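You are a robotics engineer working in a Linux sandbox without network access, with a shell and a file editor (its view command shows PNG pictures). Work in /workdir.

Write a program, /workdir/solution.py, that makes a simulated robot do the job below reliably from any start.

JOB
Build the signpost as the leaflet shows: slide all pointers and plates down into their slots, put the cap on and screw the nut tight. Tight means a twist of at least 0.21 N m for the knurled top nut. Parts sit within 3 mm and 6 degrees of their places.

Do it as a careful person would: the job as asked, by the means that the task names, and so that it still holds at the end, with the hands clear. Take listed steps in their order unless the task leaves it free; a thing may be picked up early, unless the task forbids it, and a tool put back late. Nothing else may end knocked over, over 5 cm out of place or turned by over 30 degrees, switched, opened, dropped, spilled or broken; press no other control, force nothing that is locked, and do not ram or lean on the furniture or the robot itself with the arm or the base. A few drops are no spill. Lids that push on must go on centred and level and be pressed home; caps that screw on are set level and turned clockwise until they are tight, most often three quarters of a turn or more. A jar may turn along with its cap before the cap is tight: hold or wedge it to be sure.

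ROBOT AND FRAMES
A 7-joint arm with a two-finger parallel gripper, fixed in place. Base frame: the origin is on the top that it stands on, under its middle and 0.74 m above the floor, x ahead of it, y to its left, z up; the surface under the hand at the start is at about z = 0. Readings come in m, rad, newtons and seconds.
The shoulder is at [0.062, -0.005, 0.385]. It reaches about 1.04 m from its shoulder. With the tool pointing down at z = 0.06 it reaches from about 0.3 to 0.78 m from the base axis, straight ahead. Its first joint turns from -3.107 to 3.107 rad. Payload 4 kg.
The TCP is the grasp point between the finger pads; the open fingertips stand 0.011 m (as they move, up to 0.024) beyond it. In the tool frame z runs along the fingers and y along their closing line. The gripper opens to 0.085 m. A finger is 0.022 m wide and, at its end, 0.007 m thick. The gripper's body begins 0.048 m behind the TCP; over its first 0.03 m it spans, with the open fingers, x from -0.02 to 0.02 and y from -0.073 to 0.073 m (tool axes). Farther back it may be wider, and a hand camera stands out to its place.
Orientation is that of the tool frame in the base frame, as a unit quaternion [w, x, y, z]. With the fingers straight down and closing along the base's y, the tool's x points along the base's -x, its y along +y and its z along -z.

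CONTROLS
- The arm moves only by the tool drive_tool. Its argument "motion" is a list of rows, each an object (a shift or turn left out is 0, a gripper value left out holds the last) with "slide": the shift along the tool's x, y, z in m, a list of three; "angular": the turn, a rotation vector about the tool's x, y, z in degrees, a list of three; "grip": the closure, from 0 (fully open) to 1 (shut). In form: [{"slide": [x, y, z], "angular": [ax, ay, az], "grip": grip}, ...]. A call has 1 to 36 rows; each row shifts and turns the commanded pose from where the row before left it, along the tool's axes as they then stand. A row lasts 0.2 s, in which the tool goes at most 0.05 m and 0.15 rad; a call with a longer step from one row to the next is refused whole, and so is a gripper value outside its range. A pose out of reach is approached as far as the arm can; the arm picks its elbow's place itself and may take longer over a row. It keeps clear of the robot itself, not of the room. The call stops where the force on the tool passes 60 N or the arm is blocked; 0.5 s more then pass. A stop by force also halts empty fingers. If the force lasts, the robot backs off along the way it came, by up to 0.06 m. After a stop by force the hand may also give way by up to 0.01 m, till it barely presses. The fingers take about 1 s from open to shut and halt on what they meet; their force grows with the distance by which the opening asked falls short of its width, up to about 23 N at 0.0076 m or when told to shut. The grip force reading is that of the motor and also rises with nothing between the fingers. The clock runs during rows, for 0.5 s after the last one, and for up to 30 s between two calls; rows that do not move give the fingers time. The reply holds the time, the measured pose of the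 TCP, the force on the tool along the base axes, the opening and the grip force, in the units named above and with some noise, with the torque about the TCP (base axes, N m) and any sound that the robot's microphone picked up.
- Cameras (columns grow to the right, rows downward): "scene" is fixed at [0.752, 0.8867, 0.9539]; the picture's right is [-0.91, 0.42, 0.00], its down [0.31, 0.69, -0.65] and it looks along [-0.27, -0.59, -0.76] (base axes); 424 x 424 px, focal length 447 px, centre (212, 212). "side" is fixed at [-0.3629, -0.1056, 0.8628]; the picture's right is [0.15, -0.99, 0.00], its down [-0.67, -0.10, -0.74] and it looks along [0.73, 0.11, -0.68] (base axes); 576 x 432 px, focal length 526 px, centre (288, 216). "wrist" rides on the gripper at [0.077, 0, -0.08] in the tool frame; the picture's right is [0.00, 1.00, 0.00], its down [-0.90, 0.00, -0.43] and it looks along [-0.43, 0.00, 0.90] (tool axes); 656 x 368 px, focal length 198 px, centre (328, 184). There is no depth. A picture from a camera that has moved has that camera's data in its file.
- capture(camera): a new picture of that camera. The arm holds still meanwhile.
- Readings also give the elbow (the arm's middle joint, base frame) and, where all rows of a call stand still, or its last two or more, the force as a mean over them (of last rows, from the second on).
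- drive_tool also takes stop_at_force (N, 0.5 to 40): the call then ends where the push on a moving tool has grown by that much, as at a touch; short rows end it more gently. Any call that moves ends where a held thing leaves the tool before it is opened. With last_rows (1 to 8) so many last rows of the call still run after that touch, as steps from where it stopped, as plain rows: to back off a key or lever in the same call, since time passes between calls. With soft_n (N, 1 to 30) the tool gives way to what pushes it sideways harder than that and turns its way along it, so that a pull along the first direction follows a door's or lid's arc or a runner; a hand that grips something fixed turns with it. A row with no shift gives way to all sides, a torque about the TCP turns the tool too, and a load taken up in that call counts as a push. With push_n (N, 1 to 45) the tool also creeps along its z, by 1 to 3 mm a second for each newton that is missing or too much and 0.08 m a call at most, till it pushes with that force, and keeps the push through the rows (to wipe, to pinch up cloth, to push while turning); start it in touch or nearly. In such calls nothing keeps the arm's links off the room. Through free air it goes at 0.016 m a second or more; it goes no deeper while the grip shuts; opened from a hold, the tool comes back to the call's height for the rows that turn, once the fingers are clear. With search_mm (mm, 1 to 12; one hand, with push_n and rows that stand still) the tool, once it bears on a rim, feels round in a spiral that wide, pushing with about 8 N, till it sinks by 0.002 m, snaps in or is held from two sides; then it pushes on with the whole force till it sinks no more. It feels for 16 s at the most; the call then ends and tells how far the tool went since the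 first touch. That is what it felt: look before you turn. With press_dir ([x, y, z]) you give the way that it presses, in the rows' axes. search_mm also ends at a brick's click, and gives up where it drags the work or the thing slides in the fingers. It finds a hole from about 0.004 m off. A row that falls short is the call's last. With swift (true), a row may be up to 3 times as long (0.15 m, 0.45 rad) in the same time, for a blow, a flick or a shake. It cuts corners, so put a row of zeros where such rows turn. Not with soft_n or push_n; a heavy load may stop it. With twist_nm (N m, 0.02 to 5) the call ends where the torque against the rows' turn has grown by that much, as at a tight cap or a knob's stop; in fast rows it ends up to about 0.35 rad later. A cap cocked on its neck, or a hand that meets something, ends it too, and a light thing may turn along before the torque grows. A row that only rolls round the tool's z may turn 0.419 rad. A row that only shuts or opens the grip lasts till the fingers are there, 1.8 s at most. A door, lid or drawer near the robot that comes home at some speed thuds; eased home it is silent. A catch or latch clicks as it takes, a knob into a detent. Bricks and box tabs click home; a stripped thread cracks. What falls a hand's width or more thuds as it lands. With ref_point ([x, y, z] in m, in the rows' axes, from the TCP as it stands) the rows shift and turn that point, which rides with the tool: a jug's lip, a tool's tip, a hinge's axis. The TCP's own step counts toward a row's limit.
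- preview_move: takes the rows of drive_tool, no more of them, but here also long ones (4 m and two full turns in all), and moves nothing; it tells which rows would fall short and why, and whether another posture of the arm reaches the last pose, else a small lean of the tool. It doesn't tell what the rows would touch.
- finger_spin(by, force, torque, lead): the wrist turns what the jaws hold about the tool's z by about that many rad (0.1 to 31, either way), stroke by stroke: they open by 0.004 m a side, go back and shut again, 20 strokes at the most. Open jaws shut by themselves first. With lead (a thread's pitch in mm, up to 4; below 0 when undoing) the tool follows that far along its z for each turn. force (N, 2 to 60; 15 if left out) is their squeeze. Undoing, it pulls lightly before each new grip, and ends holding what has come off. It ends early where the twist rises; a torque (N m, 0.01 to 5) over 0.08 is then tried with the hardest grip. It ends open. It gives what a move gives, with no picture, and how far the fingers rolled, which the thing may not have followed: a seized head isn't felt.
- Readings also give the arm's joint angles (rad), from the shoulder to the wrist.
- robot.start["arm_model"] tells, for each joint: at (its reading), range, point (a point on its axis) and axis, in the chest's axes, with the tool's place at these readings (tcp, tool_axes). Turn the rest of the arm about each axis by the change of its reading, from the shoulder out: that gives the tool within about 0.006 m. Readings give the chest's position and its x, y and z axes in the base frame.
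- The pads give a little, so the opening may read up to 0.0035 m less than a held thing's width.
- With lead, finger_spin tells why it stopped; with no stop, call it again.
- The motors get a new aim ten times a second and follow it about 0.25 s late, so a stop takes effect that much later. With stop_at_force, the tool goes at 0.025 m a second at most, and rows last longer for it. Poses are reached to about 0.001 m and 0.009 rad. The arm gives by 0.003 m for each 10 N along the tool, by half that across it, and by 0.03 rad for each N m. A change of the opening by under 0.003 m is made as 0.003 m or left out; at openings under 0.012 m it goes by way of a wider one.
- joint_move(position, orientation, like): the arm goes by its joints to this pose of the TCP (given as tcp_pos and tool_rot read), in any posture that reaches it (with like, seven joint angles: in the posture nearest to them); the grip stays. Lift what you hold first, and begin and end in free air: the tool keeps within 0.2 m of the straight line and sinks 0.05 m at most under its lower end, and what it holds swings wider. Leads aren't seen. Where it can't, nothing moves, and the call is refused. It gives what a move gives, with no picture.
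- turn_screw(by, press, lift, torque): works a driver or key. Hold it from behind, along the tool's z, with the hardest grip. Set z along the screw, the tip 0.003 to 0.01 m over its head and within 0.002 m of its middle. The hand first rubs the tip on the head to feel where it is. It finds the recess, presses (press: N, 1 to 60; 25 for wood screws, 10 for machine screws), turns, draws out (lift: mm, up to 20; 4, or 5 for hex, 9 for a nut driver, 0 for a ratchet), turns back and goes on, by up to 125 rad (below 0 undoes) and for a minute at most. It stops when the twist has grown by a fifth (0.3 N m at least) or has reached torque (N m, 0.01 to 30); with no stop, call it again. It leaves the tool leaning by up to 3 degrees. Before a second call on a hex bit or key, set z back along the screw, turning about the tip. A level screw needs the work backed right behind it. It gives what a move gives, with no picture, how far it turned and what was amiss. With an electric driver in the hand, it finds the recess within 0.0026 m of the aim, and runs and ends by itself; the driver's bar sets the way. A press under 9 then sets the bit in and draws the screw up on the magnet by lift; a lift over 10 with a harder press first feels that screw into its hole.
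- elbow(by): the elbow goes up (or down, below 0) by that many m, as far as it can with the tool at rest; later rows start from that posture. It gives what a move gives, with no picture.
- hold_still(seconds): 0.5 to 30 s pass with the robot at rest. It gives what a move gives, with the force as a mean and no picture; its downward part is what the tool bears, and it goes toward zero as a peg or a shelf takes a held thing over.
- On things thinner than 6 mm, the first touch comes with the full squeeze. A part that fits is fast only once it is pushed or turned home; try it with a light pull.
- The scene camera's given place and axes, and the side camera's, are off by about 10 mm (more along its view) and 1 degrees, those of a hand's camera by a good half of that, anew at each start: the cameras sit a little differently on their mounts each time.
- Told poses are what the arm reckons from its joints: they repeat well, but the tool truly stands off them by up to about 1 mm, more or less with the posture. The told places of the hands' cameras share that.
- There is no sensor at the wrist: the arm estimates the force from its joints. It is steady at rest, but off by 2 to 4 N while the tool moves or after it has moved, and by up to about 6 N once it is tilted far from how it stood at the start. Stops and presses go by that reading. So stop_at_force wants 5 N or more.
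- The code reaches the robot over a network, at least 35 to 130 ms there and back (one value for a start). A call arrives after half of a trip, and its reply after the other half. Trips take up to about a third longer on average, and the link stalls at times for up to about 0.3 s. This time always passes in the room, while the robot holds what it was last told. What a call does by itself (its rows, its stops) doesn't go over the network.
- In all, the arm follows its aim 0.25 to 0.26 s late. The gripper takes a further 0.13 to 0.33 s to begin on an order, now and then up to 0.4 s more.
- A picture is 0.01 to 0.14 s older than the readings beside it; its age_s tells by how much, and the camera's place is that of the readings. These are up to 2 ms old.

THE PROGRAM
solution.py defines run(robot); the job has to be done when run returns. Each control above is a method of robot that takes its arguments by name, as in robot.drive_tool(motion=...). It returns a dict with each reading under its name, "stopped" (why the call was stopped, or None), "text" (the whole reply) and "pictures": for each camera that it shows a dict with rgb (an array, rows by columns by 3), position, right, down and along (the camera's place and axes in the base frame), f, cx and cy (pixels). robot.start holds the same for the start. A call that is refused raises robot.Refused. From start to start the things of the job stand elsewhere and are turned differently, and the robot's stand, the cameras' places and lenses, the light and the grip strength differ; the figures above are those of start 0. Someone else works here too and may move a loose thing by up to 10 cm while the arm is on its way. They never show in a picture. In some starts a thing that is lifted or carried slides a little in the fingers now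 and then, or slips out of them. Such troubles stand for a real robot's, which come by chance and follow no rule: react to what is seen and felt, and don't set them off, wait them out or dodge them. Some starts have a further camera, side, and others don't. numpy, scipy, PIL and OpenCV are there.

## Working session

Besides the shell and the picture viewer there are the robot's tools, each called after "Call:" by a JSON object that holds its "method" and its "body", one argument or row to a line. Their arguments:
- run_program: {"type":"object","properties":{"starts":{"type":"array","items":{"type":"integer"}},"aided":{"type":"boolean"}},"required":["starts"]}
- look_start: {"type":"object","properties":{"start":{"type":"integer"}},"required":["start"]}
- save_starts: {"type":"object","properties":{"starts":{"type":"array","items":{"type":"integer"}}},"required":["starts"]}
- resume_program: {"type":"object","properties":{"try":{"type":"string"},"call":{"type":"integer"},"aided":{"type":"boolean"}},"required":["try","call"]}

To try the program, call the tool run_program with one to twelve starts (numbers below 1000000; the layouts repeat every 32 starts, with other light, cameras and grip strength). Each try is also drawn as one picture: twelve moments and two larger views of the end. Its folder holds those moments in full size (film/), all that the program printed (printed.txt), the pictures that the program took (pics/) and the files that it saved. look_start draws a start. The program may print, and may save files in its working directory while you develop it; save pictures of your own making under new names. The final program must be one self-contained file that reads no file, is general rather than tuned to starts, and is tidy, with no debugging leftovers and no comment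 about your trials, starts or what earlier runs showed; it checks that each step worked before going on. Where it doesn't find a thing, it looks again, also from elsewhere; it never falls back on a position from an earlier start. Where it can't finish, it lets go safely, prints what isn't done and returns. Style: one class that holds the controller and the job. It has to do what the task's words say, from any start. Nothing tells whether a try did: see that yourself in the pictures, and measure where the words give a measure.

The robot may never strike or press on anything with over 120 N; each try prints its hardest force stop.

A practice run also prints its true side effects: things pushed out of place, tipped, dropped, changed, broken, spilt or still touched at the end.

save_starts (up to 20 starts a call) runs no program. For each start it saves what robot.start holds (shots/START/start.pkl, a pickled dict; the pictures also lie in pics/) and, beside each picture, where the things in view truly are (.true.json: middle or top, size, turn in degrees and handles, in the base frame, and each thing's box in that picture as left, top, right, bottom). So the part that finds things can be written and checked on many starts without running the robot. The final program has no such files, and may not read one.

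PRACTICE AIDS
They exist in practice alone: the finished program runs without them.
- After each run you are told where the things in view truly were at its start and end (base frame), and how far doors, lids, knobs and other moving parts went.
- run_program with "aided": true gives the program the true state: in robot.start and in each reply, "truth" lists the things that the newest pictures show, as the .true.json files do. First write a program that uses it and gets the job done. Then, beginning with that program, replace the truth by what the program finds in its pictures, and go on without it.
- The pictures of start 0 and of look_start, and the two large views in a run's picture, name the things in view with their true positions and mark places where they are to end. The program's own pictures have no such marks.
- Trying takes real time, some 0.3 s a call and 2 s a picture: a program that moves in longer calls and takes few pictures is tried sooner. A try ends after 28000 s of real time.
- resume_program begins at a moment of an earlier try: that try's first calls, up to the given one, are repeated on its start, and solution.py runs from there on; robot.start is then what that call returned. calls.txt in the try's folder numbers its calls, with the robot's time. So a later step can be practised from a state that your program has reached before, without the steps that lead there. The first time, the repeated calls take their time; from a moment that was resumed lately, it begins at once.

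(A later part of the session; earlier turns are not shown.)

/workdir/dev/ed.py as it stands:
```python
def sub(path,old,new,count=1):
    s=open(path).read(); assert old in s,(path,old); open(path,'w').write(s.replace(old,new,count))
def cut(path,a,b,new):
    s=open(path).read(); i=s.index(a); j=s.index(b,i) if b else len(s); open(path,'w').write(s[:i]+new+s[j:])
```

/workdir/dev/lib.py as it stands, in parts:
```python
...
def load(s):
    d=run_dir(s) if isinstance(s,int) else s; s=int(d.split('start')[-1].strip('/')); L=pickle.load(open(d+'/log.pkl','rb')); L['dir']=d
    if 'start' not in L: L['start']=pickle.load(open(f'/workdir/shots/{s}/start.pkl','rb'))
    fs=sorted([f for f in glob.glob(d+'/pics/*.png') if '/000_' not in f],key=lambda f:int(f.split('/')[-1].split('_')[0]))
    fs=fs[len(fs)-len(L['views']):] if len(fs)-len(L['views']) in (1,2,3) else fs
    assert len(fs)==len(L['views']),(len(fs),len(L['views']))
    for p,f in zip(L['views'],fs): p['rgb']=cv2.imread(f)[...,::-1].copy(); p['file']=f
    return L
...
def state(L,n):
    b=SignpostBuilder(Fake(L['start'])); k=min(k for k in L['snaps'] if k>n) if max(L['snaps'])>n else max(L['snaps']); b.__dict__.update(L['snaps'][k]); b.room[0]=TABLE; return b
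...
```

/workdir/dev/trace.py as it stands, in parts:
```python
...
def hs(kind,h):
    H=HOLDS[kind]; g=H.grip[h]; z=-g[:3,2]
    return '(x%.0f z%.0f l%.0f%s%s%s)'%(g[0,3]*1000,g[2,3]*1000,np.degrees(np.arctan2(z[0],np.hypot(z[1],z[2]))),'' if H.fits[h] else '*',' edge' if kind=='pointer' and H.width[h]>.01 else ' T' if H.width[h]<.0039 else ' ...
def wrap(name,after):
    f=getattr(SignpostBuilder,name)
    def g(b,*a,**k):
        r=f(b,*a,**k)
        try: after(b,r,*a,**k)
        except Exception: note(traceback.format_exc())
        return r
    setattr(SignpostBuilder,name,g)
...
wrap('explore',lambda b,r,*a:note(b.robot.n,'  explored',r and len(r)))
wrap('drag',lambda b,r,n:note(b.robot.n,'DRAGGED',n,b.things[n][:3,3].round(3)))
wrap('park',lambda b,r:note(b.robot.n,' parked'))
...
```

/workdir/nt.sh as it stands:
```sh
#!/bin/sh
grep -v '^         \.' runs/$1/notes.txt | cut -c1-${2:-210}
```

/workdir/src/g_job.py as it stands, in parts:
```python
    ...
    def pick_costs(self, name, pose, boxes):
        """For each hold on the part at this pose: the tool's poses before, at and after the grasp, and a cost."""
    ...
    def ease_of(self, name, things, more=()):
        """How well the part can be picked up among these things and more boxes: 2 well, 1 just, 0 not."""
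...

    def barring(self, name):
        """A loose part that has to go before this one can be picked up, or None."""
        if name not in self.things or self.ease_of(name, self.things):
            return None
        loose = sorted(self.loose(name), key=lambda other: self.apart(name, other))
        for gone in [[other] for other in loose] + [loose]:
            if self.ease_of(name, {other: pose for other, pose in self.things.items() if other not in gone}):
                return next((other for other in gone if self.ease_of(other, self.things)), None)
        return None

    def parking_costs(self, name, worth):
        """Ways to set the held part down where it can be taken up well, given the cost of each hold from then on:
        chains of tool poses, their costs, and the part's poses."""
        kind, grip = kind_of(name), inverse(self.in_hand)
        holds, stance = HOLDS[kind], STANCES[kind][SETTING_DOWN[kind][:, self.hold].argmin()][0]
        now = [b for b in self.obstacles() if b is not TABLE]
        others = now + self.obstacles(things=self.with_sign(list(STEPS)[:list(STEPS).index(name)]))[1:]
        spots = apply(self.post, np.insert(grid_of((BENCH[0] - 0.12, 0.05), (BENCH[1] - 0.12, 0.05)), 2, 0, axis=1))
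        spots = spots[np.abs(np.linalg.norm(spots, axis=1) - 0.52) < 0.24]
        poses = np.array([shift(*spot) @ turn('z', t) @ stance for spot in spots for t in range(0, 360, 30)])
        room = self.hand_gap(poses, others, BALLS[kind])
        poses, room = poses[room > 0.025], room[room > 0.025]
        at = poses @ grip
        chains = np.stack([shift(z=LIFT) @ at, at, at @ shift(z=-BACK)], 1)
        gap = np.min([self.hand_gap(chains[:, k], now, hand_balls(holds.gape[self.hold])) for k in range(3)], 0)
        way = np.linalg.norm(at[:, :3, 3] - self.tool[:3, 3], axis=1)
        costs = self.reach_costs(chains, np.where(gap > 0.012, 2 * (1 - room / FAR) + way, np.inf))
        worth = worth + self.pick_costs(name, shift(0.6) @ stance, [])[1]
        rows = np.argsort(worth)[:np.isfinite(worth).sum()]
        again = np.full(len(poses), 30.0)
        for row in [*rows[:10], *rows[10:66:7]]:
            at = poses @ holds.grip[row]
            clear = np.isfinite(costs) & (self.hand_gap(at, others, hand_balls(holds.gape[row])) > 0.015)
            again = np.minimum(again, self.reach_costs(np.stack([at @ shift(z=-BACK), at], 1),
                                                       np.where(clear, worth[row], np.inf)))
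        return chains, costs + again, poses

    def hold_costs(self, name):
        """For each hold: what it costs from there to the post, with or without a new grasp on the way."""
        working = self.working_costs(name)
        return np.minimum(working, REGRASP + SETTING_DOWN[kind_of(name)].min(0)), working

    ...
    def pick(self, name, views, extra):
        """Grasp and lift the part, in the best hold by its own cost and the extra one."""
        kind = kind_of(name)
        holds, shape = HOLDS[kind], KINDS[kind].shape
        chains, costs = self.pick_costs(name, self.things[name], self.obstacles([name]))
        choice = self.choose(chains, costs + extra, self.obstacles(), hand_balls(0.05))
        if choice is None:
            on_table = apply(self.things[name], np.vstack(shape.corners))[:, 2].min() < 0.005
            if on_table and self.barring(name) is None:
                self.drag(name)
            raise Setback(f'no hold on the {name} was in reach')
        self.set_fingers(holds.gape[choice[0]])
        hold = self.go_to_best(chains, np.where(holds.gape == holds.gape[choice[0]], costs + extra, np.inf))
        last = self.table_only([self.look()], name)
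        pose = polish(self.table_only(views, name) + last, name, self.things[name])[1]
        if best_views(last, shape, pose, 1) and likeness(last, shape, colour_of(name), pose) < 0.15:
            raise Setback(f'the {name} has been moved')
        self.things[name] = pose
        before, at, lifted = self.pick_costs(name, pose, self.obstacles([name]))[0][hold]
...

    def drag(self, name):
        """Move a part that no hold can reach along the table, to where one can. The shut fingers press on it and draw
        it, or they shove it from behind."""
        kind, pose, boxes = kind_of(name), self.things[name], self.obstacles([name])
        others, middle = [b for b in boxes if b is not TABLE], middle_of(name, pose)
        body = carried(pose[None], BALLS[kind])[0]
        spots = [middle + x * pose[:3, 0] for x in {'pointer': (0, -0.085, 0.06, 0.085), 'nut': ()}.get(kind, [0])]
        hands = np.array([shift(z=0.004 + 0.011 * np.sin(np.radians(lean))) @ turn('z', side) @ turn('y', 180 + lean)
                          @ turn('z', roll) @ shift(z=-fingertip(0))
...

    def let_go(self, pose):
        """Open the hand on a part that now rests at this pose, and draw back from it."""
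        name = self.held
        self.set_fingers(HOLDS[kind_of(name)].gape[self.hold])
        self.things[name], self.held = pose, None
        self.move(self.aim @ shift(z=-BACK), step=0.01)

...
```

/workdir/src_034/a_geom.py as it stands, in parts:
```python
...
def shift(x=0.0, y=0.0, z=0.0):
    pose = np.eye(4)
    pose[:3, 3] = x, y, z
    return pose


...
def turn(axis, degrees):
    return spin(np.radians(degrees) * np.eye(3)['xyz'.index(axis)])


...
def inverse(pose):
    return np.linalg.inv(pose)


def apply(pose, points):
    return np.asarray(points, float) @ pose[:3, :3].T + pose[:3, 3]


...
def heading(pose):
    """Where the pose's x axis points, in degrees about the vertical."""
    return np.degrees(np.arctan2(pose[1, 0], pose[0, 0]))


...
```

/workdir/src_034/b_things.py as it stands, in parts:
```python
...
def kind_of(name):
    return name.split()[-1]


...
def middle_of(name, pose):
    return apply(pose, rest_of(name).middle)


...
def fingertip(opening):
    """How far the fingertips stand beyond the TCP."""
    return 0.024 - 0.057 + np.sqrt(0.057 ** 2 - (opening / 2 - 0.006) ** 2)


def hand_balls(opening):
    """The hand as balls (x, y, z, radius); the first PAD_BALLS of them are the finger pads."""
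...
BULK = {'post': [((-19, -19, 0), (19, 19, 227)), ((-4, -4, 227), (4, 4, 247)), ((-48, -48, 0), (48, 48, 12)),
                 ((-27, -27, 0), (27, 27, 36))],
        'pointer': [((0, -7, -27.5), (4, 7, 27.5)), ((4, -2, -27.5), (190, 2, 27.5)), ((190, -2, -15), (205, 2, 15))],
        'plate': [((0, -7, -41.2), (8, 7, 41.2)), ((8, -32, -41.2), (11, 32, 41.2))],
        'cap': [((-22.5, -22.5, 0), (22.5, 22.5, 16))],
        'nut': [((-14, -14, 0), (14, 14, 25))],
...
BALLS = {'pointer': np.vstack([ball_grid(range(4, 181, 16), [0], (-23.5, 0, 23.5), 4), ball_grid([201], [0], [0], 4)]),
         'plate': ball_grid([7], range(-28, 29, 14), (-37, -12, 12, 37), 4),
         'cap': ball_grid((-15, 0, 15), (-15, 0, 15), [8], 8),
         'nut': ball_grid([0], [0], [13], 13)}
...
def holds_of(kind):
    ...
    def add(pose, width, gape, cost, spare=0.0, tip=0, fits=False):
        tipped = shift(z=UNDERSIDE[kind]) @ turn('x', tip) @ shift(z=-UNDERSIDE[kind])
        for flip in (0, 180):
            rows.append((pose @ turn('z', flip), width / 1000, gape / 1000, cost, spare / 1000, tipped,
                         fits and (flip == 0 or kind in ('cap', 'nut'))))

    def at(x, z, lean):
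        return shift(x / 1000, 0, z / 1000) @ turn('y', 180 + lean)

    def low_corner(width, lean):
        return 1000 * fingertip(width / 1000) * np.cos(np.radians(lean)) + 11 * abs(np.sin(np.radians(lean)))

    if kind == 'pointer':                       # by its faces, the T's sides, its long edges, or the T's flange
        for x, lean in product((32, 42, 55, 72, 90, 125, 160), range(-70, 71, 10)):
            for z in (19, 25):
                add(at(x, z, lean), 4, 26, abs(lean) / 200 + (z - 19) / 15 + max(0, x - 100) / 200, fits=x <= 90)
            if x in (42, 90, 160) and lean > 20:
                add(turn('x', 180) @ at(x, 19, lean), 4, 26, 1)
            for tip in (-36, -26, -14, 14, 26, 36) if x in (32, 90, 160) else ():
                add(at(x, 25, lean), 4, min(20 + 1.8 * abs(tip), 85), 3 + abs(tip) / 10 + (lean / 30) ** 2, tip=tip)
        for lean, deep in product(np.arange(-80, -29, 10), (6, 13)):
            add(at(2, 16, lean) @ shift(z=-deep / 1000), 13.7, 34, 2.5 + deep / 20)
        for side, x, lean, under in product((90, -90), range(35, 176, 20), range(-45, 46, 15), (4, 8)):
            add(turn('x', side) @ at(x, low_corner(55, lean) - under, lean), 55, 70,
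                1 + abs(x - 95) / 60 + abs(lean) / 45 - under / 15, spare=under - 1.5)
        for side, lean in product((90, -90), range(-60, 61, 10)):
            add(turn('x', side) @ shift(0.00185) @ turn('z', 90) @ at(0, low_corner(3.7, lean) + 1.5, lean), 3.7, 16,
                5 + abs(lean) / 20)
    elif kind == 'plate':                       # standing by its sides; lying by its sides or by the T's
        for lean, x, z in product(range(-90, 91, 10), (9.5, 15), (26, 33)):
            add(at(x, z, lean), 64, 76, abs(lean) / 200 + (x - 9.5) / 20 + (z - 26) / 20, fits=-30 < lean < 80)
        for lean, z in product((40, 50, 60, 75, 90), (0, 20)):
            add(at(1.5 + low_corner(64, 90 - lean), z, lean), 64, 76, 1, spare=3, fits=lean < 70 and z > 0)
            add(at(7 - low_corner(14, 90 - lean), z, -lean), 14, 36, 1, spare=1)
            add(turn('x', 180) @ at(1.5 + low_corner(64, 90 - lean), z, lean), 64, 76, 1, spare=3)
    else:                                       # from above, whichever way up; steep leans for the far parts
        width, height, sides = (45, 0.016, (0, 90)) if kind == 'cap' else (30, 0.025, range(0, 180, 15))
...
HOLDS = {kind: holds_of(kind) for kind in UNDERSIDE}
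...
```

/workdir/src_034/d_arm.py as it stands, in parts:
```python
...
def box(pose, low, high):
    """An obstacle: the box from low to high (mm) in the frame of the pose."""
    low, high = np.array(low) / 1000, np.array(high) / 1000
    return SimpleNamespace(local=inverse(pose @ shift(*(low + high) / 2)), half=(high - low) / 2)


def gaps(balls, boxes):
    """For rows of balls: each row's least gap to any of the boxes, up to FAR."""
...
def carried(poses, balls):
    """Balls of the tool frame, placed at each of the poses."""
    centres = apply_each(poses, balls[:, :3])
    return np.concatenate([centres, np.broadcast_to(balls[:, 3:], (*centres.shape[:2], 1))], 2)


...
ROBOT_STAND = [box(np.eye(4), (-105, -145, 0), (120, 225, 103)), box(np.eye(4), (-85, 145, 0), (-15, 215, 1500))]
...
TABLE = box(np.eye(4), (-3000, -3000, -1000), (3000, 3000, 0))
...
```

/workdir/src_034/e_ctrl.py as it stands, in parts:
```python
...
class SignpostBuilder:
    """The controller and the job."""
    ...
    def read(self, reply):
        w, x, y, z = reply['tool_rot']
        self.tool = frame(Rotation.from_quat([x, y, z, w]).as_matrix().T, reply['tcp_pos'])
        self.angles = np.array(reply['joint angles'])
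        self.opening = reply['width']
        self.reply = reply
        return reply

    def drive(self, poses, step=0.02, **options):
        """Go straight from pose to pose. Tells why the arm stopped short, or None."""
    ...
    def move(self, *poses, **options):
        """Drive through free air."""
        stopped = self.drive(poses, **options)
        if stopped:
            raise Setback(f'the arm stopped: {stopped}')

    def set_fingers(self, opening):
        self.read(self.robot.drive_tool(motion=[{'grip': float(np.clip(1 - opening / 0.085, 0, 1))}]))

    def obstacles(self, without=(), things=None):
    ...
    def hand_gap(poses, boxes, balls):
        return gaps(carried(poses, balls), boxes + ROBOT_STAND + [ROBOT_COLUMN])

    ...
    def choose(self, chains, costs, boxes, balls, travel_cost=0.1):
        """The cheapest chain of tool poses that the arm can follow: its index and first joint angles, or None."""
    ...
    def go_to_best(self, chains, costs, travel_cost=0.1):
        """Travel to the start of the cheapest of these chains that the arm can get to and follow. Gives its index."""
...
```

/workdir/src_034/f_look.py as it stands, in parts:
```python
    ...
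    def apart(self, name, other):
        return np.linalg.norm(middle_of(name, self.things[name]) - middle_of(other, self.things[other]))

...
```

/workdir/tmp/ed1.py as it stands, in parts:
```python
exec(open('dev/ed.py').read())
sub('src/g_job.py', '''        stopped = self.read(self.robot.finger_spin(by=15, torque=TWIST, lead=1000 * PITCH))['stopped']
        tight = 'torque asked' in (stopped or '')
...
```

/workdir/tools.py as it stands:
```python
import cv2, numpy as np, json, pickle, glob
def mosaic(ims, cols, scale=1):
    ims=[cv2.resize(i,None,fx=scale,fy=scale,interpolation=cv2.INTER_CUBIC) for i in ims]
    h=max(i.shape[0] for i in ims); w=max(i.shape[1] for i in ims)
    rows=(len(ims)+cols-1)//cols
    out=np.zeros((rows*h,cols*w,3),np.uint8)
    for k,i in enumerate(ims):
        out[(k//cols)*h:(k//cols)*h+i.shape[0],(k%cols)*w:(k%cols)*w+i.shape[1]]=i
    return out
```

View /workdir/v.png

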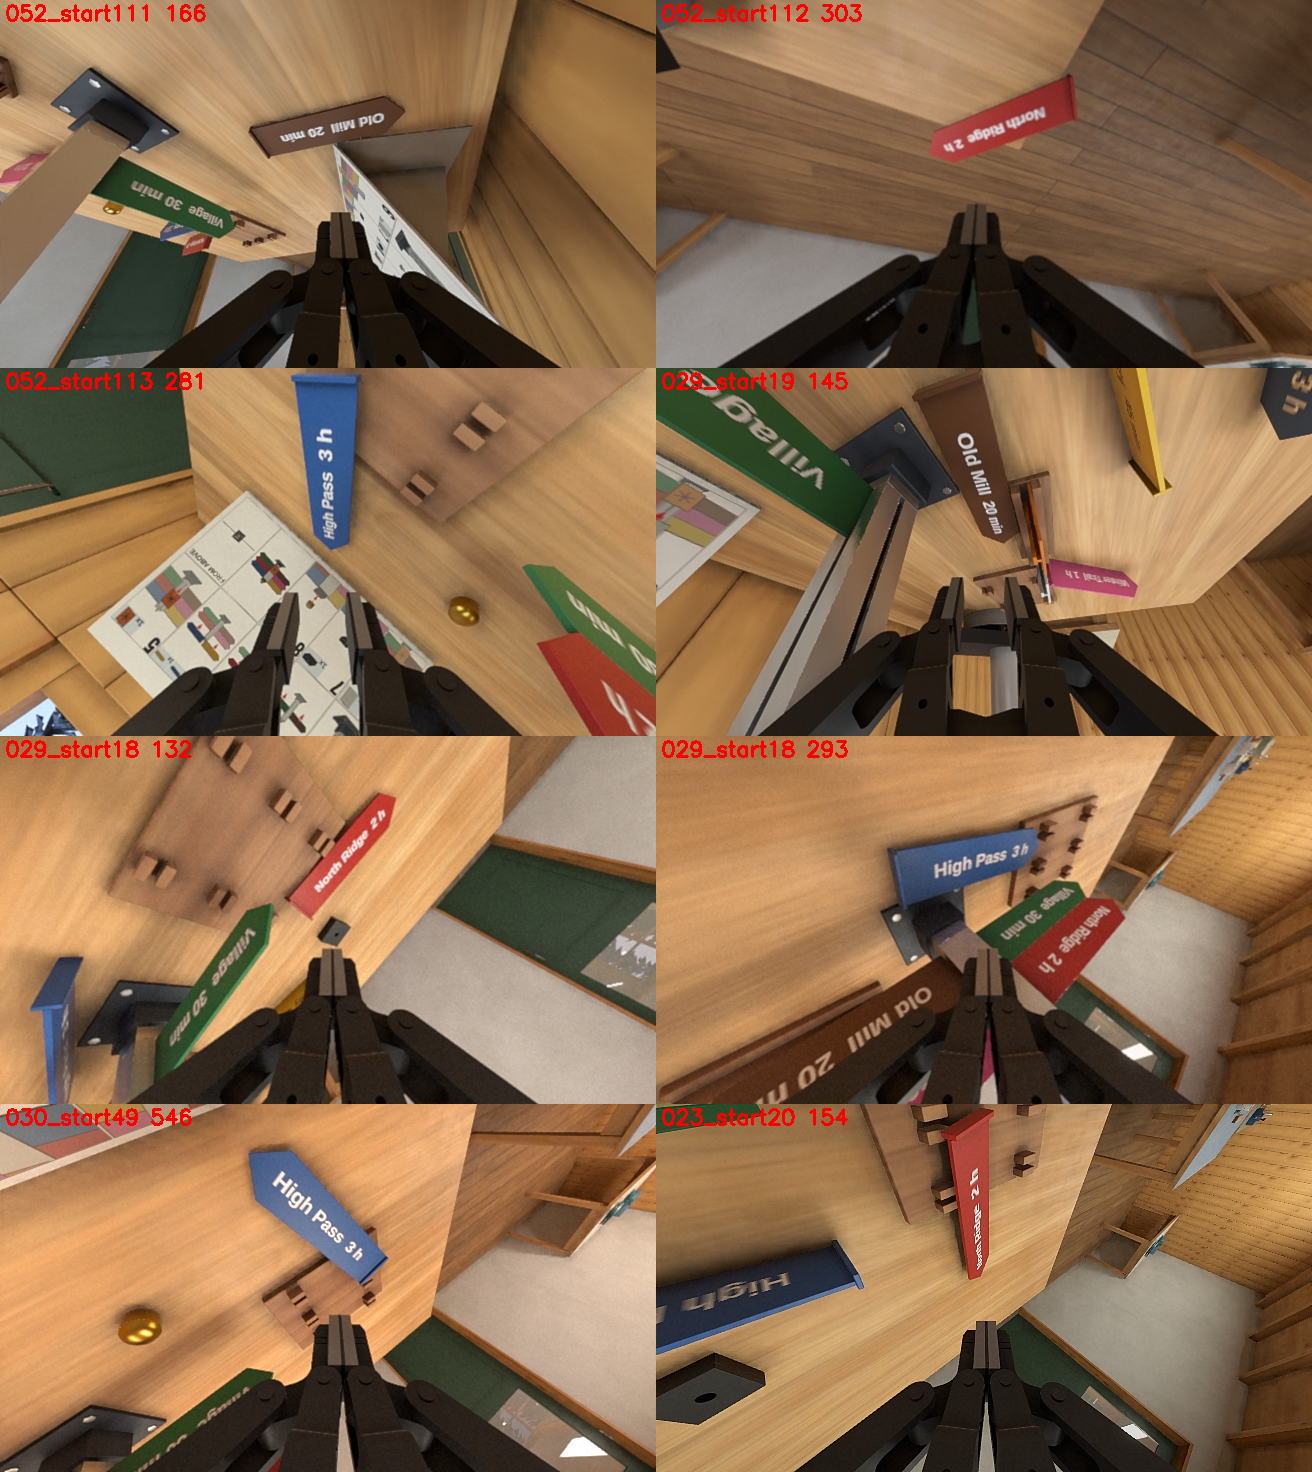

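```bash
cd /workdir && ./nt.sh 052_start112 190 | sed -n 1,90p
```

```text
[  28|  56] 12 post [0.3394 0.2005] -89.9 lens [ 5.2  6.7  2.1  0.6 -0.5 -0.1]
[  42| 298] 21 survey | house 0.36 d[-3  0  2] yaw1 tilt4/0 | brown 0.08 d[ 7 -1 -4] yaw4 tilt4/0 | secon 0.42 [ 239. -197.   14.]
[  85| 332] 27 post [0.3394 0.2005] -90.0 lens [ 5.3  6.7  3.3  0.7 -0.5 -0. ]
[  99| 356] 34 locate red pointer d[ 0  0 -1] yaw-0 tilt89/90 0.61 0.79/0.57
[ 120| 381] 42 locate house name plate d[-1  0  0] yaw0 tilt0/0 0.57 
[ 130| 397] 46 locate brown pointer d[-1  0 -6] yaw1 tilt22/0 0.63 0.60/0.57
[ 130| 402] 46 in the way of green pointer : blue pointer
[ 145| 422] 51 locate blue pointer d[-1 -1 -1] yaw0 tilt1/0 0.79 0.74/0.56
[ 164| 442] 60  picked (x90 z19 l20*) last [0.85, 1, 0.77]
[ 173| 460] 67  gauge (x90 z19 l20*) w 0.0038 [ 0.2 -0.1 -0.1  0.1 -0.6  0.1] d[-1 -1  0] yaw-0 tilt1/0 m 0.67
[ 179| 467] call 70 drive_tool STOPPED stopped in row 8: the force on the tool changed by as much as was asked; the commanded pose now lies on the row's line, as far along as the tool got
[ 182| 470] 72  let go
[ 182| 470] 72  parked
[ 200| 502] 78 locate green pointer d[-1  0  0] yaw0 tilt81/82 0.73 0.79/0.64
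[ 215| 516] 85  picked (x115 z0 l-0* edge) last [0.75, 1, 0.72]
[ 236| 548] 94  gauge (x115 z0 l-0* edge) w 0.0549 [ 0.2 -0.   0.9 -0.   0.1 -0. ] d[ 2  0 -1] yaw40 tilt90/90 m 0.93
[ 244| 557] 99  let go
[ 244| 557] 99  parked
[ 257| 572] 104 locate green pointer d[ 0  0 -1] yaw-151 tilt90/90 0.84 0.79/0.64
[ 261| 577] 105   explored 3
[ 286| 600] 115  picked (x55 z19 l30) last [0.84, 2, None]
[ 299| 622] 124  gauge (x55 z19 l30) w 0.0038 [-1.3 -0.   0.3  0.   0.5  0. ] d[ 1  0 -1] yaw-0 tilt0/0 m 0.74
[ 307| 637] 135   steps 7 sight [0.1 0.2] [0.5 0.1] [0.4 0.1]
[ 308| 639] call 136 drive_tool STOPPED stopped in row 4: the force on the tool changed by as much as was asked; the commanded pose now lies on the row's line, as far along as the tool got
[ 315| 653] 143  gauge (x55 z19 l30) w 0.0038 [-3.8 -0.1  1.   0.   0.5  0. ] d[ 0 -1  3] yaw-0 tilt0/4 m 0.62
[ 327| 673] 157   steps 10 sight [0.5 0.1] [0.6 0.3] [0.4 0.1]
[ 329| 675] call 158 drive_tool STOPPED stopped in row 4: the force on the tool changed by as much as was asked; the commanded pose now lies on the row's line, as far along as the tool got
[ 343| 700] 167  gauge (x55 z19 l30) w 0.0038 [-10.8   0.1   3.   -0.1  21.6   0. ] d[ 0  0 -2] yaw-0 tilt21/21 m 0.58
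[ 352| 709] 172  let go
[ 352| 709] 172  parked
[ 352| 709] 172 SETBACK the green pointer would not go in @ build fit_in
[ 370| 749] 177 locate green pointer d[ 0 -1  3] yaw-0 tilt2/0 0.67 0.77/0.62
[ 383| 763] 184  picked (x42 z19 l-0) last [0.77, 1, 0.71]
[ 392| 779] 193  gauge (x42 z19 l-0) w 0.0038 [ 0.8  0.1 24.5 -0.   0.6  0. ] d[ 0 -1 -1] yaw-0 tilt1/1 m 0.64
[ 402| 794] 205   steps 8 sight [0.1 0.4] [0.3 0.2] [0.4 0.3]
[ 410| 804] 208  let go
[ 416| 809] 211 height green pointer -3 d[-1  0  2] yaw-0 tilt0/1
[ 416| 823] 211 in the way of brown pointer : yellow pointer
[ 434| 843] 217 locate yellow pointer d[ 0  0 -1] yaw-0 tilt0/0 0.78 0.66/0.42
[ 451| 863] 224  picked (x72 z19 l-0*) last [0.87, 1, 0.82]
[ 459| 881] 231  gauge (x72 z19 l-0*) w 0.0038 [ 0.1 -0.1  0.2 -0.1 -0.1  0.1] d[ 0  1 -1] yaw-0 tilt0/0 m 0.65
[ 467| 890] 236  let go
[ 467| 890] 236  parked
[ 481| 913] 240 locate brown pointer d[-1 -1  1] yaw-0 tilt2/0 0.74 0.80/0.61
[ 506| 936] 249  picked (x42 z19 l-0) last [0.36, 1, 0.5]
[ 512| 951] 256  gauge (x42 z19 l-0) w 0.0038 [-1.6  0.   1.6  0.  -0.3 -0. ] d[0 0 0] yaw0 tilt1/0 m 0.76
[ 522| 965] 269   steps 9 sight [-0.1  0.1] [-0.2 -0. ] [-0.  -0.1]
[ 530| 974] 272  let go
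[ 536| 981] 275 height brown pointer -2 d[0 1 2] yaw-0 tilt0/1
[ 560|1010] 284 locate red pointer d[ 1  0 -1] yaw-0 tilt89/90 0.58 0.80/0.56
[ 575|1022] 291  picked (x55 z0 l15* edge) last [0.64, 1, 0.78]
[ 587|1045] call 293 joint_move STOPPED the held thing left the tool; the commanded pose is now the measured one
[ 587|1045] 293 SETBACK the arm stopped: the held thing left the tool @ build fetch park go_to_best travel swing
[ 613|1097] 303 locate red pointer d[ 4 -4 -1] yaw-0 tilt89/90 0.64 0.44/0.73
[ 630|1112] 310  picked (x2 z0 l0* T) last [0.67, 1, 0.84]
[ 645|1138] 319  gauge (x2 z0 l0* T) w 0.0046 [-0.4  0.   0.9  0.  -0.  -0. ] d[23  4  9] yaw-12 tilt0/5 m 0.14
[ 651|1145] call 322 drive_tool STOPPED stopped in row 8: the force on the tool changed by as much as was asked; the commanded pose now lies on the row's line, as far along as the tool got
[ 654|1148] 324  let go
[ 654|1148] 324  parked
[ 668|1163] 332 locate red pointer d[ 1 -1  1] yaw1 tilt3/0 0.8 0.79/0.55
[ 683|1178] 340  picked (x42 z19 l-0) last [0.4, 1, 0.25]
[ 694|1197] 349  gauge (x42 z19 l-0) w 0.0038 [-2.5  0.   3.2 -0.   0.2  0. ] d[ 0 -1 -2] yaw-0 tilt0/0 m 0.72
[ 703|1211] 361   steps 8 sight [0.2 0. ] [0.5 0.1] [0.5 0.2]
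[ 710|1220] 364  let go
[ 716|1225] 367 height red pointer -2 d[-1  0  2] yaw-0 tilt0/1
[ 730|1249] 372 locate pink pointer d[-1 -1  0] yaw1 tilt8/8 0.66 0.75/0.43
[ 754|1272] 380  picked (x32 z19 l10) last [0.73, 1, 0.56]
[ 764|1287] 388  gauge (x32 z19 l10) w 0.0038 [ 0.3 -0.1  0.2 -0.  -0.1 -0. ] d[0 0 0] yaw0 tilt0/0 m 0.5
[ 773|1301] 400   steps 8 sight [-0.2  0.1] [-0.1  0. ] [ 0.1 -0. ]
[ 780|1309] 403  let go
[ 788|1317] 407 height pink pointer 22 d[  0   1 -22] yaw-0 tilt0/1
[ 800|1328] 412 PRESSED pink pointer 0.022000000000000002
[ 806|1336] 415 height pink pointer -2 d[1 1 2] yaw-0 tilt0/1
[ 823|1364] 421 locate blue pointer d[-1  0 -1] yaw-0 tilt0/0 0.75 0.74/0.55
[ 848|1388] 430  picked (x42 z19 l-0) last [0.79, 1, 0.67]
[ 860|1404] call 432 POSTURE [ 0.49  0.08  0.02  1.14 -0.01  1.92  1.1 ] [ 0.38  0.09 -0.11  1.13  0.01  1.92  1.08]
[ 868|1417] 440  gauge (x42 z19 l-0) w 0.0038 [-0.7  0.1  0.9 -0.  -0.4  0. ] d[0 0 0] yaw-0 tilt0/0 m 0.75
[ 877|1435] 453   steps 9 sight [ 0. -0.] [0.2 0.3] [0.5 0.1]
[ 884|1442] 456  let go
[ 889|1448] 459 height blue pointer 0.0 d[-1  0  2] yaw-0 tilt0/1
[ 902|1463] 464 locate yellow pointer d[ 0  0 -1] yaw-0 tilt1/0 0.85 0.77/0.55
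[ 925|1486] 472  picked (x42 z19 l-0) last [0.75, 1, 0.6]
[ 934|1500] 481  gauge (x42 z19 l-0) w 0.0038 [-0.3  0.   0.8  0.  -0.3 -0. ] d[ 0  0 -1] yaw-0 tilt0/0 m 0.64
[ 943|1513] 493   steps 8 sight [-0.2 -0.1] [-0.2  0. ] [-0.2  0. ]
[ 949|1520] 496  let go
[ 956|1525] 499 height yellow pointer -2 d[0 1 2] yaw-0 tilt0/1
[ 968|1541] 504 locate snowflake plate d[0 0 0] yaw0 tilt2/0 0.75 
[ 986|1556] 512  picked (x10 z26 l-10) last [0.78, 1, 0.7]
[ 995|1569] 520  gauge (x10 z26 l-10) w 0.064 [-0.3  0.2  7.5  0.  -1.6 -0.1] d[-1  0  0] yaw-0 tilt2/2 m 0.66
[1004|1581] 532   steps 8 sight [0.1 0.1] [-0.   0.1] [0.  0.1]
```

```bash
cd /workdir && export OMP_NUM_THREADS=1 OPENBLAS_NUM_THREADS=1 && cat > tmp/noT.py <<'E'
exec(open('dev/lib.py').read())
exec(open('dev/trace.py').read().split('def wrap')[0])
class Got(Exception): pass
def gtb(b,chains,costs,travel_cost=.1):
    c=b.choose(chains,np.array(costs,float),b.obstacles(),hand_balls(0))
    if c is None: raise Got('drag: no reach of %d'%np.isfinite(costs).sum())
    ch=chains[c[0]]
    raise Got('drag from %s by %s lean %.0f cost %.1f'%(ch[1][:3,3].round(3),(ch[3]-ch[1])[:3,3].round(3),np.degrees(np.arccos(-ch[1][2,2])),costs[c[0]]))
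SignpostBuilder.go_to_best=gtb
SignpostBuilder.set_fingers=lambda b,o:None
for run,n,name in [('052_start111',174,'brown'),('052_start112',310,'red'),('052_start113',288,'blue'),('052_start115',177,'brown'),('029_start19',152,'brown'),('029_start18',140,'red'),('029_start18',300,'blue'),('030_start49',553,'blue'),('023_start20',162,'red'),('023_start19',214,'brown'),('052_start119',127,'green')]:
    name+=' pointer'
    L=pickle.load(open('runs/'+run+'/log.pkl','rb'))
    m=[p['n'] for p in L['views'] if p['n']<n][-1]
    b=state(L,m); b.held=None
    pose=b.things[name]; H=HOLDS['pointer']
    chains,costs=b.pick_costs(name,pose,b.obstacles([name]))
    extra=b.hold_costs(name)[0]
    costs=np.where(H.width<.0039,np.inf,costs+extra)
    c=b.choose(chains,costs,b.obstacles(),hand_balls(.05))
    print(run,n,name,middle_of(name,pose).round(3),pose[2,:3].round(2),'finite',np.isfinite(costs).sum(),'->',c and (hs('pointer',c[0]),costs[c[0]].round(1)),flush=True)
    if c is None:
        t=time.time()
        try: b.drag(name); print('   no drag',b.barring(name))
        except Got as e: print('  ',e,round(time.time()-t,1))
E
python tmp/noT.py
```

```text
052_start111 174 brown pointer [0.319 0.358 0.004] [-0.02  1.   -0.01] finite 0 -> None
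   drag from [0.319 0.358 0.038] by [-0.026 -0.015  0.   ] lean 0 cost -3.9 4.8
052_start112 310 red pointer [-0.076 -0.405  0.001] [ 0.   -1.    0.01] finite 192 -> ('(x95 z0 l-0* edge)', np.float64(8.1))
052_start113 288 blue pointer [ 0.7   -0.588  0.018] [-0.17  0.97  0.15] finite 148 -> None
   drag from [ 0.712 -0.527  0.072] by [-0.03   0.052  0.   ] lean 25 cost 5.3 1.5
052_start115 177 brown pointer [0.484 0.219 0.01 ] [-0.01 -0.99  0.13] finite 0 -> None
   drag from [0.484 0.219 0.046] by [0.078 0.045 0.   ] lean 0 cost 0.9 0.7
029_start19 152 brown pointer [0.483 0.218 0.01 ] [-0.   -0.99  0.13] finite 0 -> None
   no drag None
029_start18 140 red pointer [0.756 0.2   0.011] [-0.06 -0.99  0.09] finite 84 -> ('(x155 z0 l-15* edge)', np.float64(12.2))
029_start18 300 blue pointer [0.525 0.351 0.012] [ 0.03 -1.    0.02] finite 0 -> None
   drag from [0.441 0.373 0.049] by [-0.045  0.078  0.   ] lean 25 cost -2.5 3.2
030_start49 553 blue pointer [ 0.7   -0.588  0.017] [-0.14  0.98  0.15] finite 142 -> None
   drag from [ 0.711 -0.528  0.069] by [-0.03   0.052  0.   ] lean 25 cost 5.3 0.6
023_start20 162 red pointer [0.85  0.228 0.017] [-0.07  0.99  0.15] finite 144 -> None
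   drag from [0.848 0.169 0.062] by [-0.045 -0.078  0.   ] lean 25 cost 7.0 1.9
023_start19 214 brown pointer [0.483 0.218 0.01 ] [-0.   -0.99  0.12] finite 0 -> None
   no drag None
052_start119 127 green pointer [0.119 0.23  0.005] [-0.03  1.   -0.05] finite 0 -> None
   no drag None
```

```bash
cd /workdir && cp -r src src_052 && cat dev/mc1.py; cat dev/ed.py; cat dev/mkres.py; cat dev/full.py; cat dev/t4.py
```

```text
exec(open('/workdir/dev/plan1.py').read().split("if __name__")[0])
class Done(Exception): pass
def gtb(b,chains,costs,travel_cost=.1):
    k=b.choose(chains,np.array(costs),b.obstacles(),hand_balls(0))
    if k is None: raise Setback('nodrag')
    return k[0]
SignpostBuilder.go_to_best=gtb; SignpostBuilder.set_fingers=SignpostBuilder.move=SignpostBuilder.drive=lambda *a,**k:None
rng=np.random.default_rng(int(sys.argv[2]))
for s in eval(sys.argv[1]):
    L,b=world(s)
    if b is None: continue
    base=dict(b.things); names=list(STEPS); out=[]; t0=time.time(); cnt=0
    for i,n in enumerate(names):
        r=np.linalg.norm(middle_of(n,base[n])[:2])
        if .33<r<.8: continue
        for k in range(4):
            b.things={**base,**{m:b.post@seat_of(m) for m in names[:i]}}; b.done=names[:i]
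            for _ in range(30):
                a=rng.uniform(0,6.28); P=shift(*rng.uniform(.05,.1)*np.array([np.cos(a),np.sin(a)]))@base[n]; P[2,3]-=apply(P,np.vstack(shape_of(n).corners))[:,2].min()
                m=middle_of(n,P)
                if b.hand_gap(P[None],[x for x in b.obstacles([n]) if x is not TABLE],BALLS[kind_of(n)])[0]>.008 and np.linalg.norm(m-b.arm.shoulder)<1.03 and (np.abs(apply(inverse(b.post),m)[:2])<BENCH-.06).all(): break
            else: continue
            b.things[n]=P; o=''; cnt+=1
            for _ in range(6):
                if b.ease_of(n,b.things): break
                x=b.barring(n)
                if x: o+='B'; b.things.pop(x); continue
                Q=b.things[n]
                try: b.drag(n)
                except Setback: o+='!!'; break
                if Q is b.things[n]: o+='!!0'; break
                o+='D'
            else: o+='!!L'
            if o: out.append('%s(%.3f,%.3f,%.0f)%s'%(n[:4],*m[:2],heading(P),o))
    print(s,cnt,'%.0fs'%(time.time()-t0),' '.join(out),flush=True)
def sub(path,old,new,count=1):
    s=open(path).read(); assert old in s,(path,old); open(path,'w').write(s.replace(old,new,count))
def cut(path,a,b,new):
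    s=open(path).read(); i=s.index(a); j=s.index(b,i) if b else len(s); open(path,'w').write(s[:i]+new+s[j:])
import sys,pickle,base64,glob
exec(open('/workdir/dev/lib.py').read())
def build(run,n,script,done=()):
    L=pickle.load(open(f'/workdir/runs/{run}/log.pkl','rb'))
    k=max(k for k in L['snaps'] if k<=n); state={'snap':L['snaps'][k],'start':L['start']}
    src=''.join(open(f).read() for f in sorted(glob.glob('/workdir/src/*.py')))+open('/workdir/dev/debug.py').read()+open('/workdir/dev/trace.py').read()
    src+='\nimport base64\nSTATE=pickle.loads(base64.b64decode(%r))\n'%base64.b64encode(pickle.dumps(state))
    src+='''
def resumed(robot):
    robot.start={**STATE['start'],**robot.start}
    spy=Spy(robot); spy.n=%d; b=SignpostBuilder(spy); b.__dict__.update(STATE['snap']); b.aim=b.tool; b.room[0]=TABLE
    return b
'''%n
    open('/workdir/solution.py','w').write(src+open(script).read()); print('snap',k,state['snap']['held'],state['snap']['done'])
build(sys.argv[1],int(sys.argv[2]),sys.argv[3])
def run(robot):
    b=SignpostBuilder(Spy(robot))
    try: b.work()
    except Exception: note(traceback.format_exc())
    finally: finish(b)
def run(robot):
    b=resumed(robot)
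    try:
        for n in ['knurled top nut','post cap','snowflake plate','yellow pointer']:
            def get():
                if b.held not in (None,n): b.park()
                x=b.held is None and b.barring(n)
                if x: note('barring',x); b.pick(x,b.locate(x),SETTING_DOWN[kind_of(x)].min(0)); b.park()
                b.fetch(n); b.park()
            note('GOT',n,b.attempt(get))
    except Exception: note(traceback.format_exc())
    finally: finish(b)
```

```bash
cd /workdir && export OMP_NUM_THREADS=1 OPENBLAS_NUM_THREADS=1 && cat > tmp/e1.py <<'E'
exec(open('dev/ed.py').read())
sub('src/b_things.py','''        for side, lean in product((90, -90), range(-60, 61, 10)):
            add(turn('x', side) @ shift(0.00185) @ turn('z', 90) @ at(0, low_corner(3.7, lean) + 1.5, lean), 3.7, 16,
                5 + abs(lean) / 20)
''','')
sub('src/b_things.py',"# by its faces, the T's sides, its long edges, or the T's flange","# by its faces, by the T's sides or by its long edges")
cut('src/g_job.py','    def barring(self, name):','    def parking_costs','''    def barring(self, name):
        """A loose part that has to go before this one can be picked up, or else dragged; None if there is none."""
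        if name not in self.things:
            return None
        loose = sorted(self.loose(name), key=lambda other: self.apart(name, other))
        for possible, gone in product((self.ease_of, self.drags), [[]] + [[other] for other in loose] + [loose]):
            if possible(name, {other: pose for other, pose in self.things.items() if other not in gone}):
                return next((other for other in gone if self.ease_of(other, self.things)), None)
        return None

    def drags(self, name, things):
        """Ways to move a part along the table, to where a hold can reach it. The shut fingers press on it and draw it,
        or they shove it from behind. Gives chains of tool poses, their costs and whether they press; or None."""
        kind, pose, boxes = kind_of(name), things[name], self.obstacles([name], things)
        others, middle = [b for b in boxes if b is not TABLE], middle_of(name, pose)
        body = carried(pose[None], BALLS[kind])[0]
        if (body[:, 2] - body[:, 3]).min() > 0.006:
            return None
        spots = [middle + x * pose[:3, 0] for x in {'pointer': (0, -0.085, 0.06, 0.085), 'nut': ()}.get(kind, [0])]
        hands = np.array([shift(z=0.004 + 0.011 * np.sin(np.radians(lean))) @ turn('z', side) @ turn('y', 180 + lean)
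                          @ turn('z', roll) @ shift(z=-fingertip(0))
                          for lean, side, roll in product((0, 25, 50, 70), range(0, 360, 30), range(0, 360, 90))])
        moves = []
        for side, length in product(range(0, 360, 30), (0.03, 0.06, 0.09)):
            way = turn('z', side)[:3, 0]
            path = np.array([shift(*share * length * way) @ pose for share in (0, 0.3, 0.6, 1)])
            room = np.array([gaps(carried(path, BALLS[kind]), [b]) for b in others + ROBOT_STAND])
            if (room < np.minimum(room[:, :1], 0.005) - 0.002).any():      # it would run into something
                continue
            before, after = (max(0.15, abs(np.linalg.norm(spot) - 0.52)) for spot in (middle, middle + length * way))
            ease = self.ease_of(name, {**things, name: path[-1]})
            if not ease and after > before + 0.002:     # further from the ring where the arm works best
                continue
            cost = 10 * length + 40 * after - 20 * room[:, -1].min() - 3 * ease
            trailed = [spot for spot in spots if (spot - middle) @ way >= 0.6 * np.linalg.norm(spot - middle)]
            moves += [(shift(*spot[:2], (body[:, 2] + body[:, 3]).max()) @ hand, length * way, cost, True)
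                      for spot in trailed for hand in hands if hand[2, 2] < -0.8]
            behind = middle - way * (((middle - body[:, :3]) @ way + body[:, 3]).max() + 0.016)
            moves += [(shift(*behind[:2]) @ hand, (length + 0.01) * way, cost + hand[:3, 2] @ -way, False)
                      for hand in hands if kind != 'pointer']
        if not moves:
            return None
        chains = np.array([[start @ shift(z=-0.03), start, shift(*way / 2) @ start, shift(*way) @ start,
                            shift(*way) @ start @ shift(z=-0.03)] for start, way, *_ in moves])
        itself, balls = [box(pose, *bounds) for bounds in BULK[kind]], hand_balls(0)
        gap = np.min([self.hand_gap(chains[:, k], others, balls) for k in range(5)]
                     + [gaps(carried(chains[:, 1], balls), [TABLE] + itself) + 0.003], 0)
        costs = np.array([move[2] for move in moves]) + 3 * chains[:, 0, 2, 2] + np.maximum(0, 1 - gap / 0.012)
        costs[gap <= 0.004] = np.inf
        return self.choose(chains, costs, boxes, balls) and (chains, costs, [move[3] for move in moves])

''')
cut('src/g_job.py','    def drag(self, name):','    def let_go','''    def drag(self, name, chains, costs, pressing):
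        """Move a part along the table, in the best of these ways."""
        self.set_fingers(0)
        index = self.go_to_best(chains, costs)
        start, way = chains[index, 1], chains[index, 3, :3, 3] - chains[index, 1, :3, 3]
        self.move(start, step=0.005, stop_at_force=8)
        if pressing[index]:
            self.drive([shift(z=-start[2, 3]) @ start], step=0.003, stop_at_force=6)
        self.drive([shift(*way) @ self.aim], step=0.005, **({'push_n': 7} if pressing[index] else {'stop_at_force': 8}))
        self.things[name], self.aim = shift(*way) @ self.things[name], self.tool
        self.move(self.aim @ shift(z=-0.03))

''')
sub('src/g_job.py','''            on_table = apply(self.things[name], np.vstack(shape.corners))[:, 2].min() < 0.005
            if on_table and self.barring(name) is None:
                self.drag(name)
''','''            ways = self.barring(name) is None and self.drags(name, self.things)
            if ways:
                self.drag(name, *ways)
''')
sub('dev/trace.py',"wrap('drag',lambda b,r,n:","wrap('drag',lambda b,r,n,*a:")
E
python tmp/e1.py && cat > tmp/noT.py <<'E'
exec(open('dev/lib.py').read())
exec(open('dev/trace.py').read().split('def wrap')[0])
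def describe(b,name):
    t=time.time()
    e=b.ease_of(name,b.things)
    if e: return 'ease %d'%e
    x=b.barring(name)
    if x: b.things.pop(x); return 'barring %s (%.0fs) -> '%(x,time.time()-t)+describe(b,name)
    w=b.drags(name,b.things)
    if not w: return 'NOTHING'
    c=b.choose(w[0],w[1],b.obstacles(),hand_balls(0)); ch=w[0][c[0]]; way=(ch[3]-ch[1])[:3,3]
    s='drag at x%.0f by %s lean %.0f cost %.1f (%.0fs) -> '%(apply(inverse(b.things[name]),ch[1][:3,3]+ch[1][:3,2]*.03)[0]*1000,way[:2].round(3),np.degrees(np.arccos(-ch[1][2,2])),w[1][c[0]],time.time()-t)
    b.things[name]=shift(*way)@b.things[name]; b.depth=getattr(b,'depth',0)+1
    return s+(describe(b,name) if b.depth<6 else 'LOOP')
if __name__=='__main__':
  for run,n,name in [('052_start111',174,'brown'),('052_start112',310,'red'),('052_start113',288,'blue'),('052_start115',177,'brown'),('029_start19',152,'brown'),('029_start18',140,'red'),('029_start18',300,'blue'),('030_start49',553,'blue'),('023_start20',162,'red'),('023_start19',214,'brown'),('052_start119',127,'green')]:
    name+=' pointer'
    L=pickle.load(open('runs/'+run+'/log.pkl','rb'))
    m=[p['n'] for p in L['views'] if p['n']<n][-1]
    b=state(L,m); b.held=None; pose=b.things[name]
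    print(run,n,name,middle_of(name,pose).round(3),pose[2,:3].round(2),describe(b,name),flush=True)
E
python tmp/noT.py
```

```text
052_start111 174 brown pointer [0.319 0.358 0.004] [-0.02  1.   -0.01] drag at x102 by [-0.026 -0.015] lean 0 cost -3.9 (9s) -> ease 2
052_start112 310 red pointer [-0.076 -0.405  0.001] [ 0.   -1.    0.01] ease 2
052_start113 288 blue pointer [ 0.7   -0.588  0.018] [-0.17  0.97  0.15] drag at x155 by [-0.03   0.052] lean 25 cost 5.3 (5s) -> ease 2
052_start115 177 brown pointer [0.484 0.219 0.01 ] [-0.01 -0.99  0.13] NOTHING
029_start19 152 brown pointer [0.483 0.218 0.01 ] [-0.   -0.99  0.13] NOTHING
029_start18 140 red pointer [0.756 0.2   0.011] [-0.06 -0.99  0.09] ease 1
029_start18 300 blue pointer [0.525 0.351 0.012] [ 0.03 -1.    0.02] drag at x18 by [-0.045  0.078] lean 25 cost -2.5 (11s) -> ease 2
030_start49 553 blue pointer [ 0.7   -0.588  0.017] [-0.14  0.98  0.15] drag at x157 by [-0.03   0.052] lean 25 cost 5.3 (6s) -> ease 2
023_start20 162 red pointer [0.85  0.228 0.017] [-0.07  0.99  0.15] drag at x161 by [-0.045 -0.078] lean 25 cost 10.0 (16s) -> drag at x100 by [-0.078 -0.045] lean 25 cost 6.1 (16s) -> drag at x101 by [-0.06  0.  ] lean 0 cost -2.7 (19s) -> ease 2
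023_start19 214 brown pointer [0.483 0.218 0.01 ] [-0.   -0.99  0.12] NOTHING
052_start119 127 green pointer [0.119 0.23  0.005] [-0.03  1.   -0.05] drag at x185 by [0.   0.09] lean 25 cost -0.6 (3s) -> ease 2
```

```bash
cd /workdir && export OMP_NUM_THREADS=1 OPENBLAS_NUM_THREADS=1 && cat > tmp/a.py <<'E'
exec(open('dev/lib.py').read())
for run,n in (('052_start115',173),('029_start19',148)):
    L=pickle.load(open('runs/'+run+'/log.pkl','rb'))
    b=state(L,n); b.held=None; name='brown pointer'; pose=b.things[name]
    print(heading(pose),middle_of(name,pose),b.post[:2,3],heading(b.post), {k:middle_of(k,p)[:2].round(3).tolist() for k,p in b.things.items()})
    named=[('room%d'%i,x) for i,x in enumerate(b.room[1:])]+[(k+str(i),box(p,*bd)) for k,p in b.things.items() if k!=name for i,bd in enumerate(BULK[kind_of(k)])]
    for side in (heading(pose)+180,0,30,60,210,240):
        way=turn('z',side)[:3,0]
        path=np.array([shift(*s*way)@pose for s in (0,.015,.03,.06,.09)])
        print(round(side),[(k,(g*1000).round().astype(int).tolist()) for k,x in named for g in [gaps(carried(path,BALLS['pointer']),[x])] if g.min()<.006])
E
python tmp/a.py
```

```text
-143.6578416644509 [0.4835746  0.21887133 0.01008309] [0.46658744 0.31125594] 44.892137377134674 {'leaflet': [0.433, 0.698], 'green pointer': [0.547, 0.391], 'red pointer': [0.578, 0.562], 'pink pointer': [0.378, -0.038], 'blue pointer': [0.57, -0.007], 'yellow pointer': [0.615, 0.169], 'snowflake plate': [0.483, 0.161], 'house name plate': [0.412, 0.108], 'plate stand': [0.448, 0.135], 'brown pointer': [0.484, 0.219], 'post cap': [0.635, 0.398], 'knurled top nut': [0.714, 0.134], 'first rack': [0.245, 0.047], 'second rack': [0.789, 0.485]}
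36 [('room3', [3, 3, 3, 3, 4]), ('plate stand0', [-2, -2, -2, -2, 9]), ('plate stand1', [4, 4, 4, 4, 11])]
0 [('room3', [3, 12, 21, 38, 56]), ('yellow pointer1', [70, 57, 44, 17, -2]), ('yellow pointer2', [75, 60, 46, 17, -3]), ('snowflake plate0', [13, 4, -4, 1, 1]), ('snowflake plate1', [20, 11, 2, 4, -2]), ('plate stand0', [-2, -2, -4, -5, -8]), ('plate stand1', [4, -5, -7, -6, -3])]
30 [('room3', [3, 4, 6, 10, 14]), ('plate stand0', [-2, -2, -2, -2, 4]), ('plate stand1', [4, 2, 0, -3, 9])]
60 [('room1', [36, 30, 24, 12, 1]), ('room3', [3, -3, -7, -9, -10]), ('room4', [26, 21, 15, 3, -7]), ('plate stand0', [-2, -1, 3, 15, 27]), ('plate stand1', [4, 10, 16, 28, 40])]
210 [('room3', [3, 1, 0, -3, -6]), ('plate stand0', [-2, -2, -2, -1, 2]), ('plate stand1', [4, 5, 7, 10, 14])]
240 [('room3', [3, 9, 15, 27, 39]), ('snowflake plate0', [13, 7, 1, -5, 0]), ('snowflake plate1', [20, 14, 8, -4, 3]), ('house name plate0', [38, 23, 8, -5, 1]), ('house name plate1', [23, 14, 8, -4, 3]), ('plate stand0', [-2, -2, -2, -5, -5]), ('plate stand1', [4, -2, -7, -8, -7])]
-143.34459022593288 [0.48297671 0.21777482 0.01021287] [0.46624594 0.31038204] 44.99215981574162 {'leaflet': [0.432, 0.697], 'green pointer': [0.547, 0.391], 'red pointer': [0.577, 0.561], 'pink pointer': [0.378, -0.042], 'blue pointer': [0.677, 0.096], 'yellow pointer': [0.615, 0.169], 'snowflake plate': [0.483, 0.161], 'house name plate': [0.411, 0.104], 'plate stand': [0.447, 0.133], 'brown pointer': [0.483, 0.218], 'post cap': [0.634, 0.397], 'knurled top nut': [0.584, 0.45], 'first rack': [0.247, 0.047], 'second rack': [0.787, 0.484]}
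37 [('room3', [2, 2, 3, 3, 4]), ('plate stand0', [-1, -1, -1, -1, 11]), ('plate stand1', [3, 3, 3, 2, 11])]
0 [('room3', [2, 12, 21, 38, 57]), ('yellow pointer1', [71, 58, 45, 18, -2]), ('yellow pointer2', [76, 61, 47, 18, -4]), ('snowflake plate0', [13, 4, -4, 1, 2]), ('snowflake plate1', [20, 11, 2, 4, 0]), ('plate stand0', [-1, -1, -4, -4, -7]), ('plate stand1', [3, -6, -7, -5, -4])]
30 [('room3', [2, 4, 6, 10, 14]), ('plate stand0', [-1, -1, -1, -1, 2]), ('plate stand1', [3, 1, -1, -4, 9])]
60 [('room1', [36, 30, 24, 12, 1]), ('room3', [2, -2, -8, -9, -9]), ('room4', [26, 21, 15, 3, -7]), ('plate stand0', [-1, -1, 2, 13, 26]), ('plate stand1', [3, 8, 14, 26, 38])]
210 [('room3', [2, 1, -1, -4, -7]), ('plate stand0', [-1, -1, -1, -1, 1]), ('plate stand1', [3, 4, 6, 9, 13]), ('first rack0', [80, 76, 61, 32, 3])]
240 [('room3', [2, 9, 15, 27, 38]), ('snowflake plate0', [13, 7, 1, -4, 1]), ('snowflake plate1', [20, 14, 8, -4, 3]), ('house name plate0', [41, 26, 11, -3, 4]), ('house name plate1', [27, 18, 12, 0, 0]), ('plate stand0', [-1, -1, -1, -4, -4]), ('plate stand1', [3, -3, -7, -7, -7]), ('first rack0', [80, 76, 61, 32, 3])]
```

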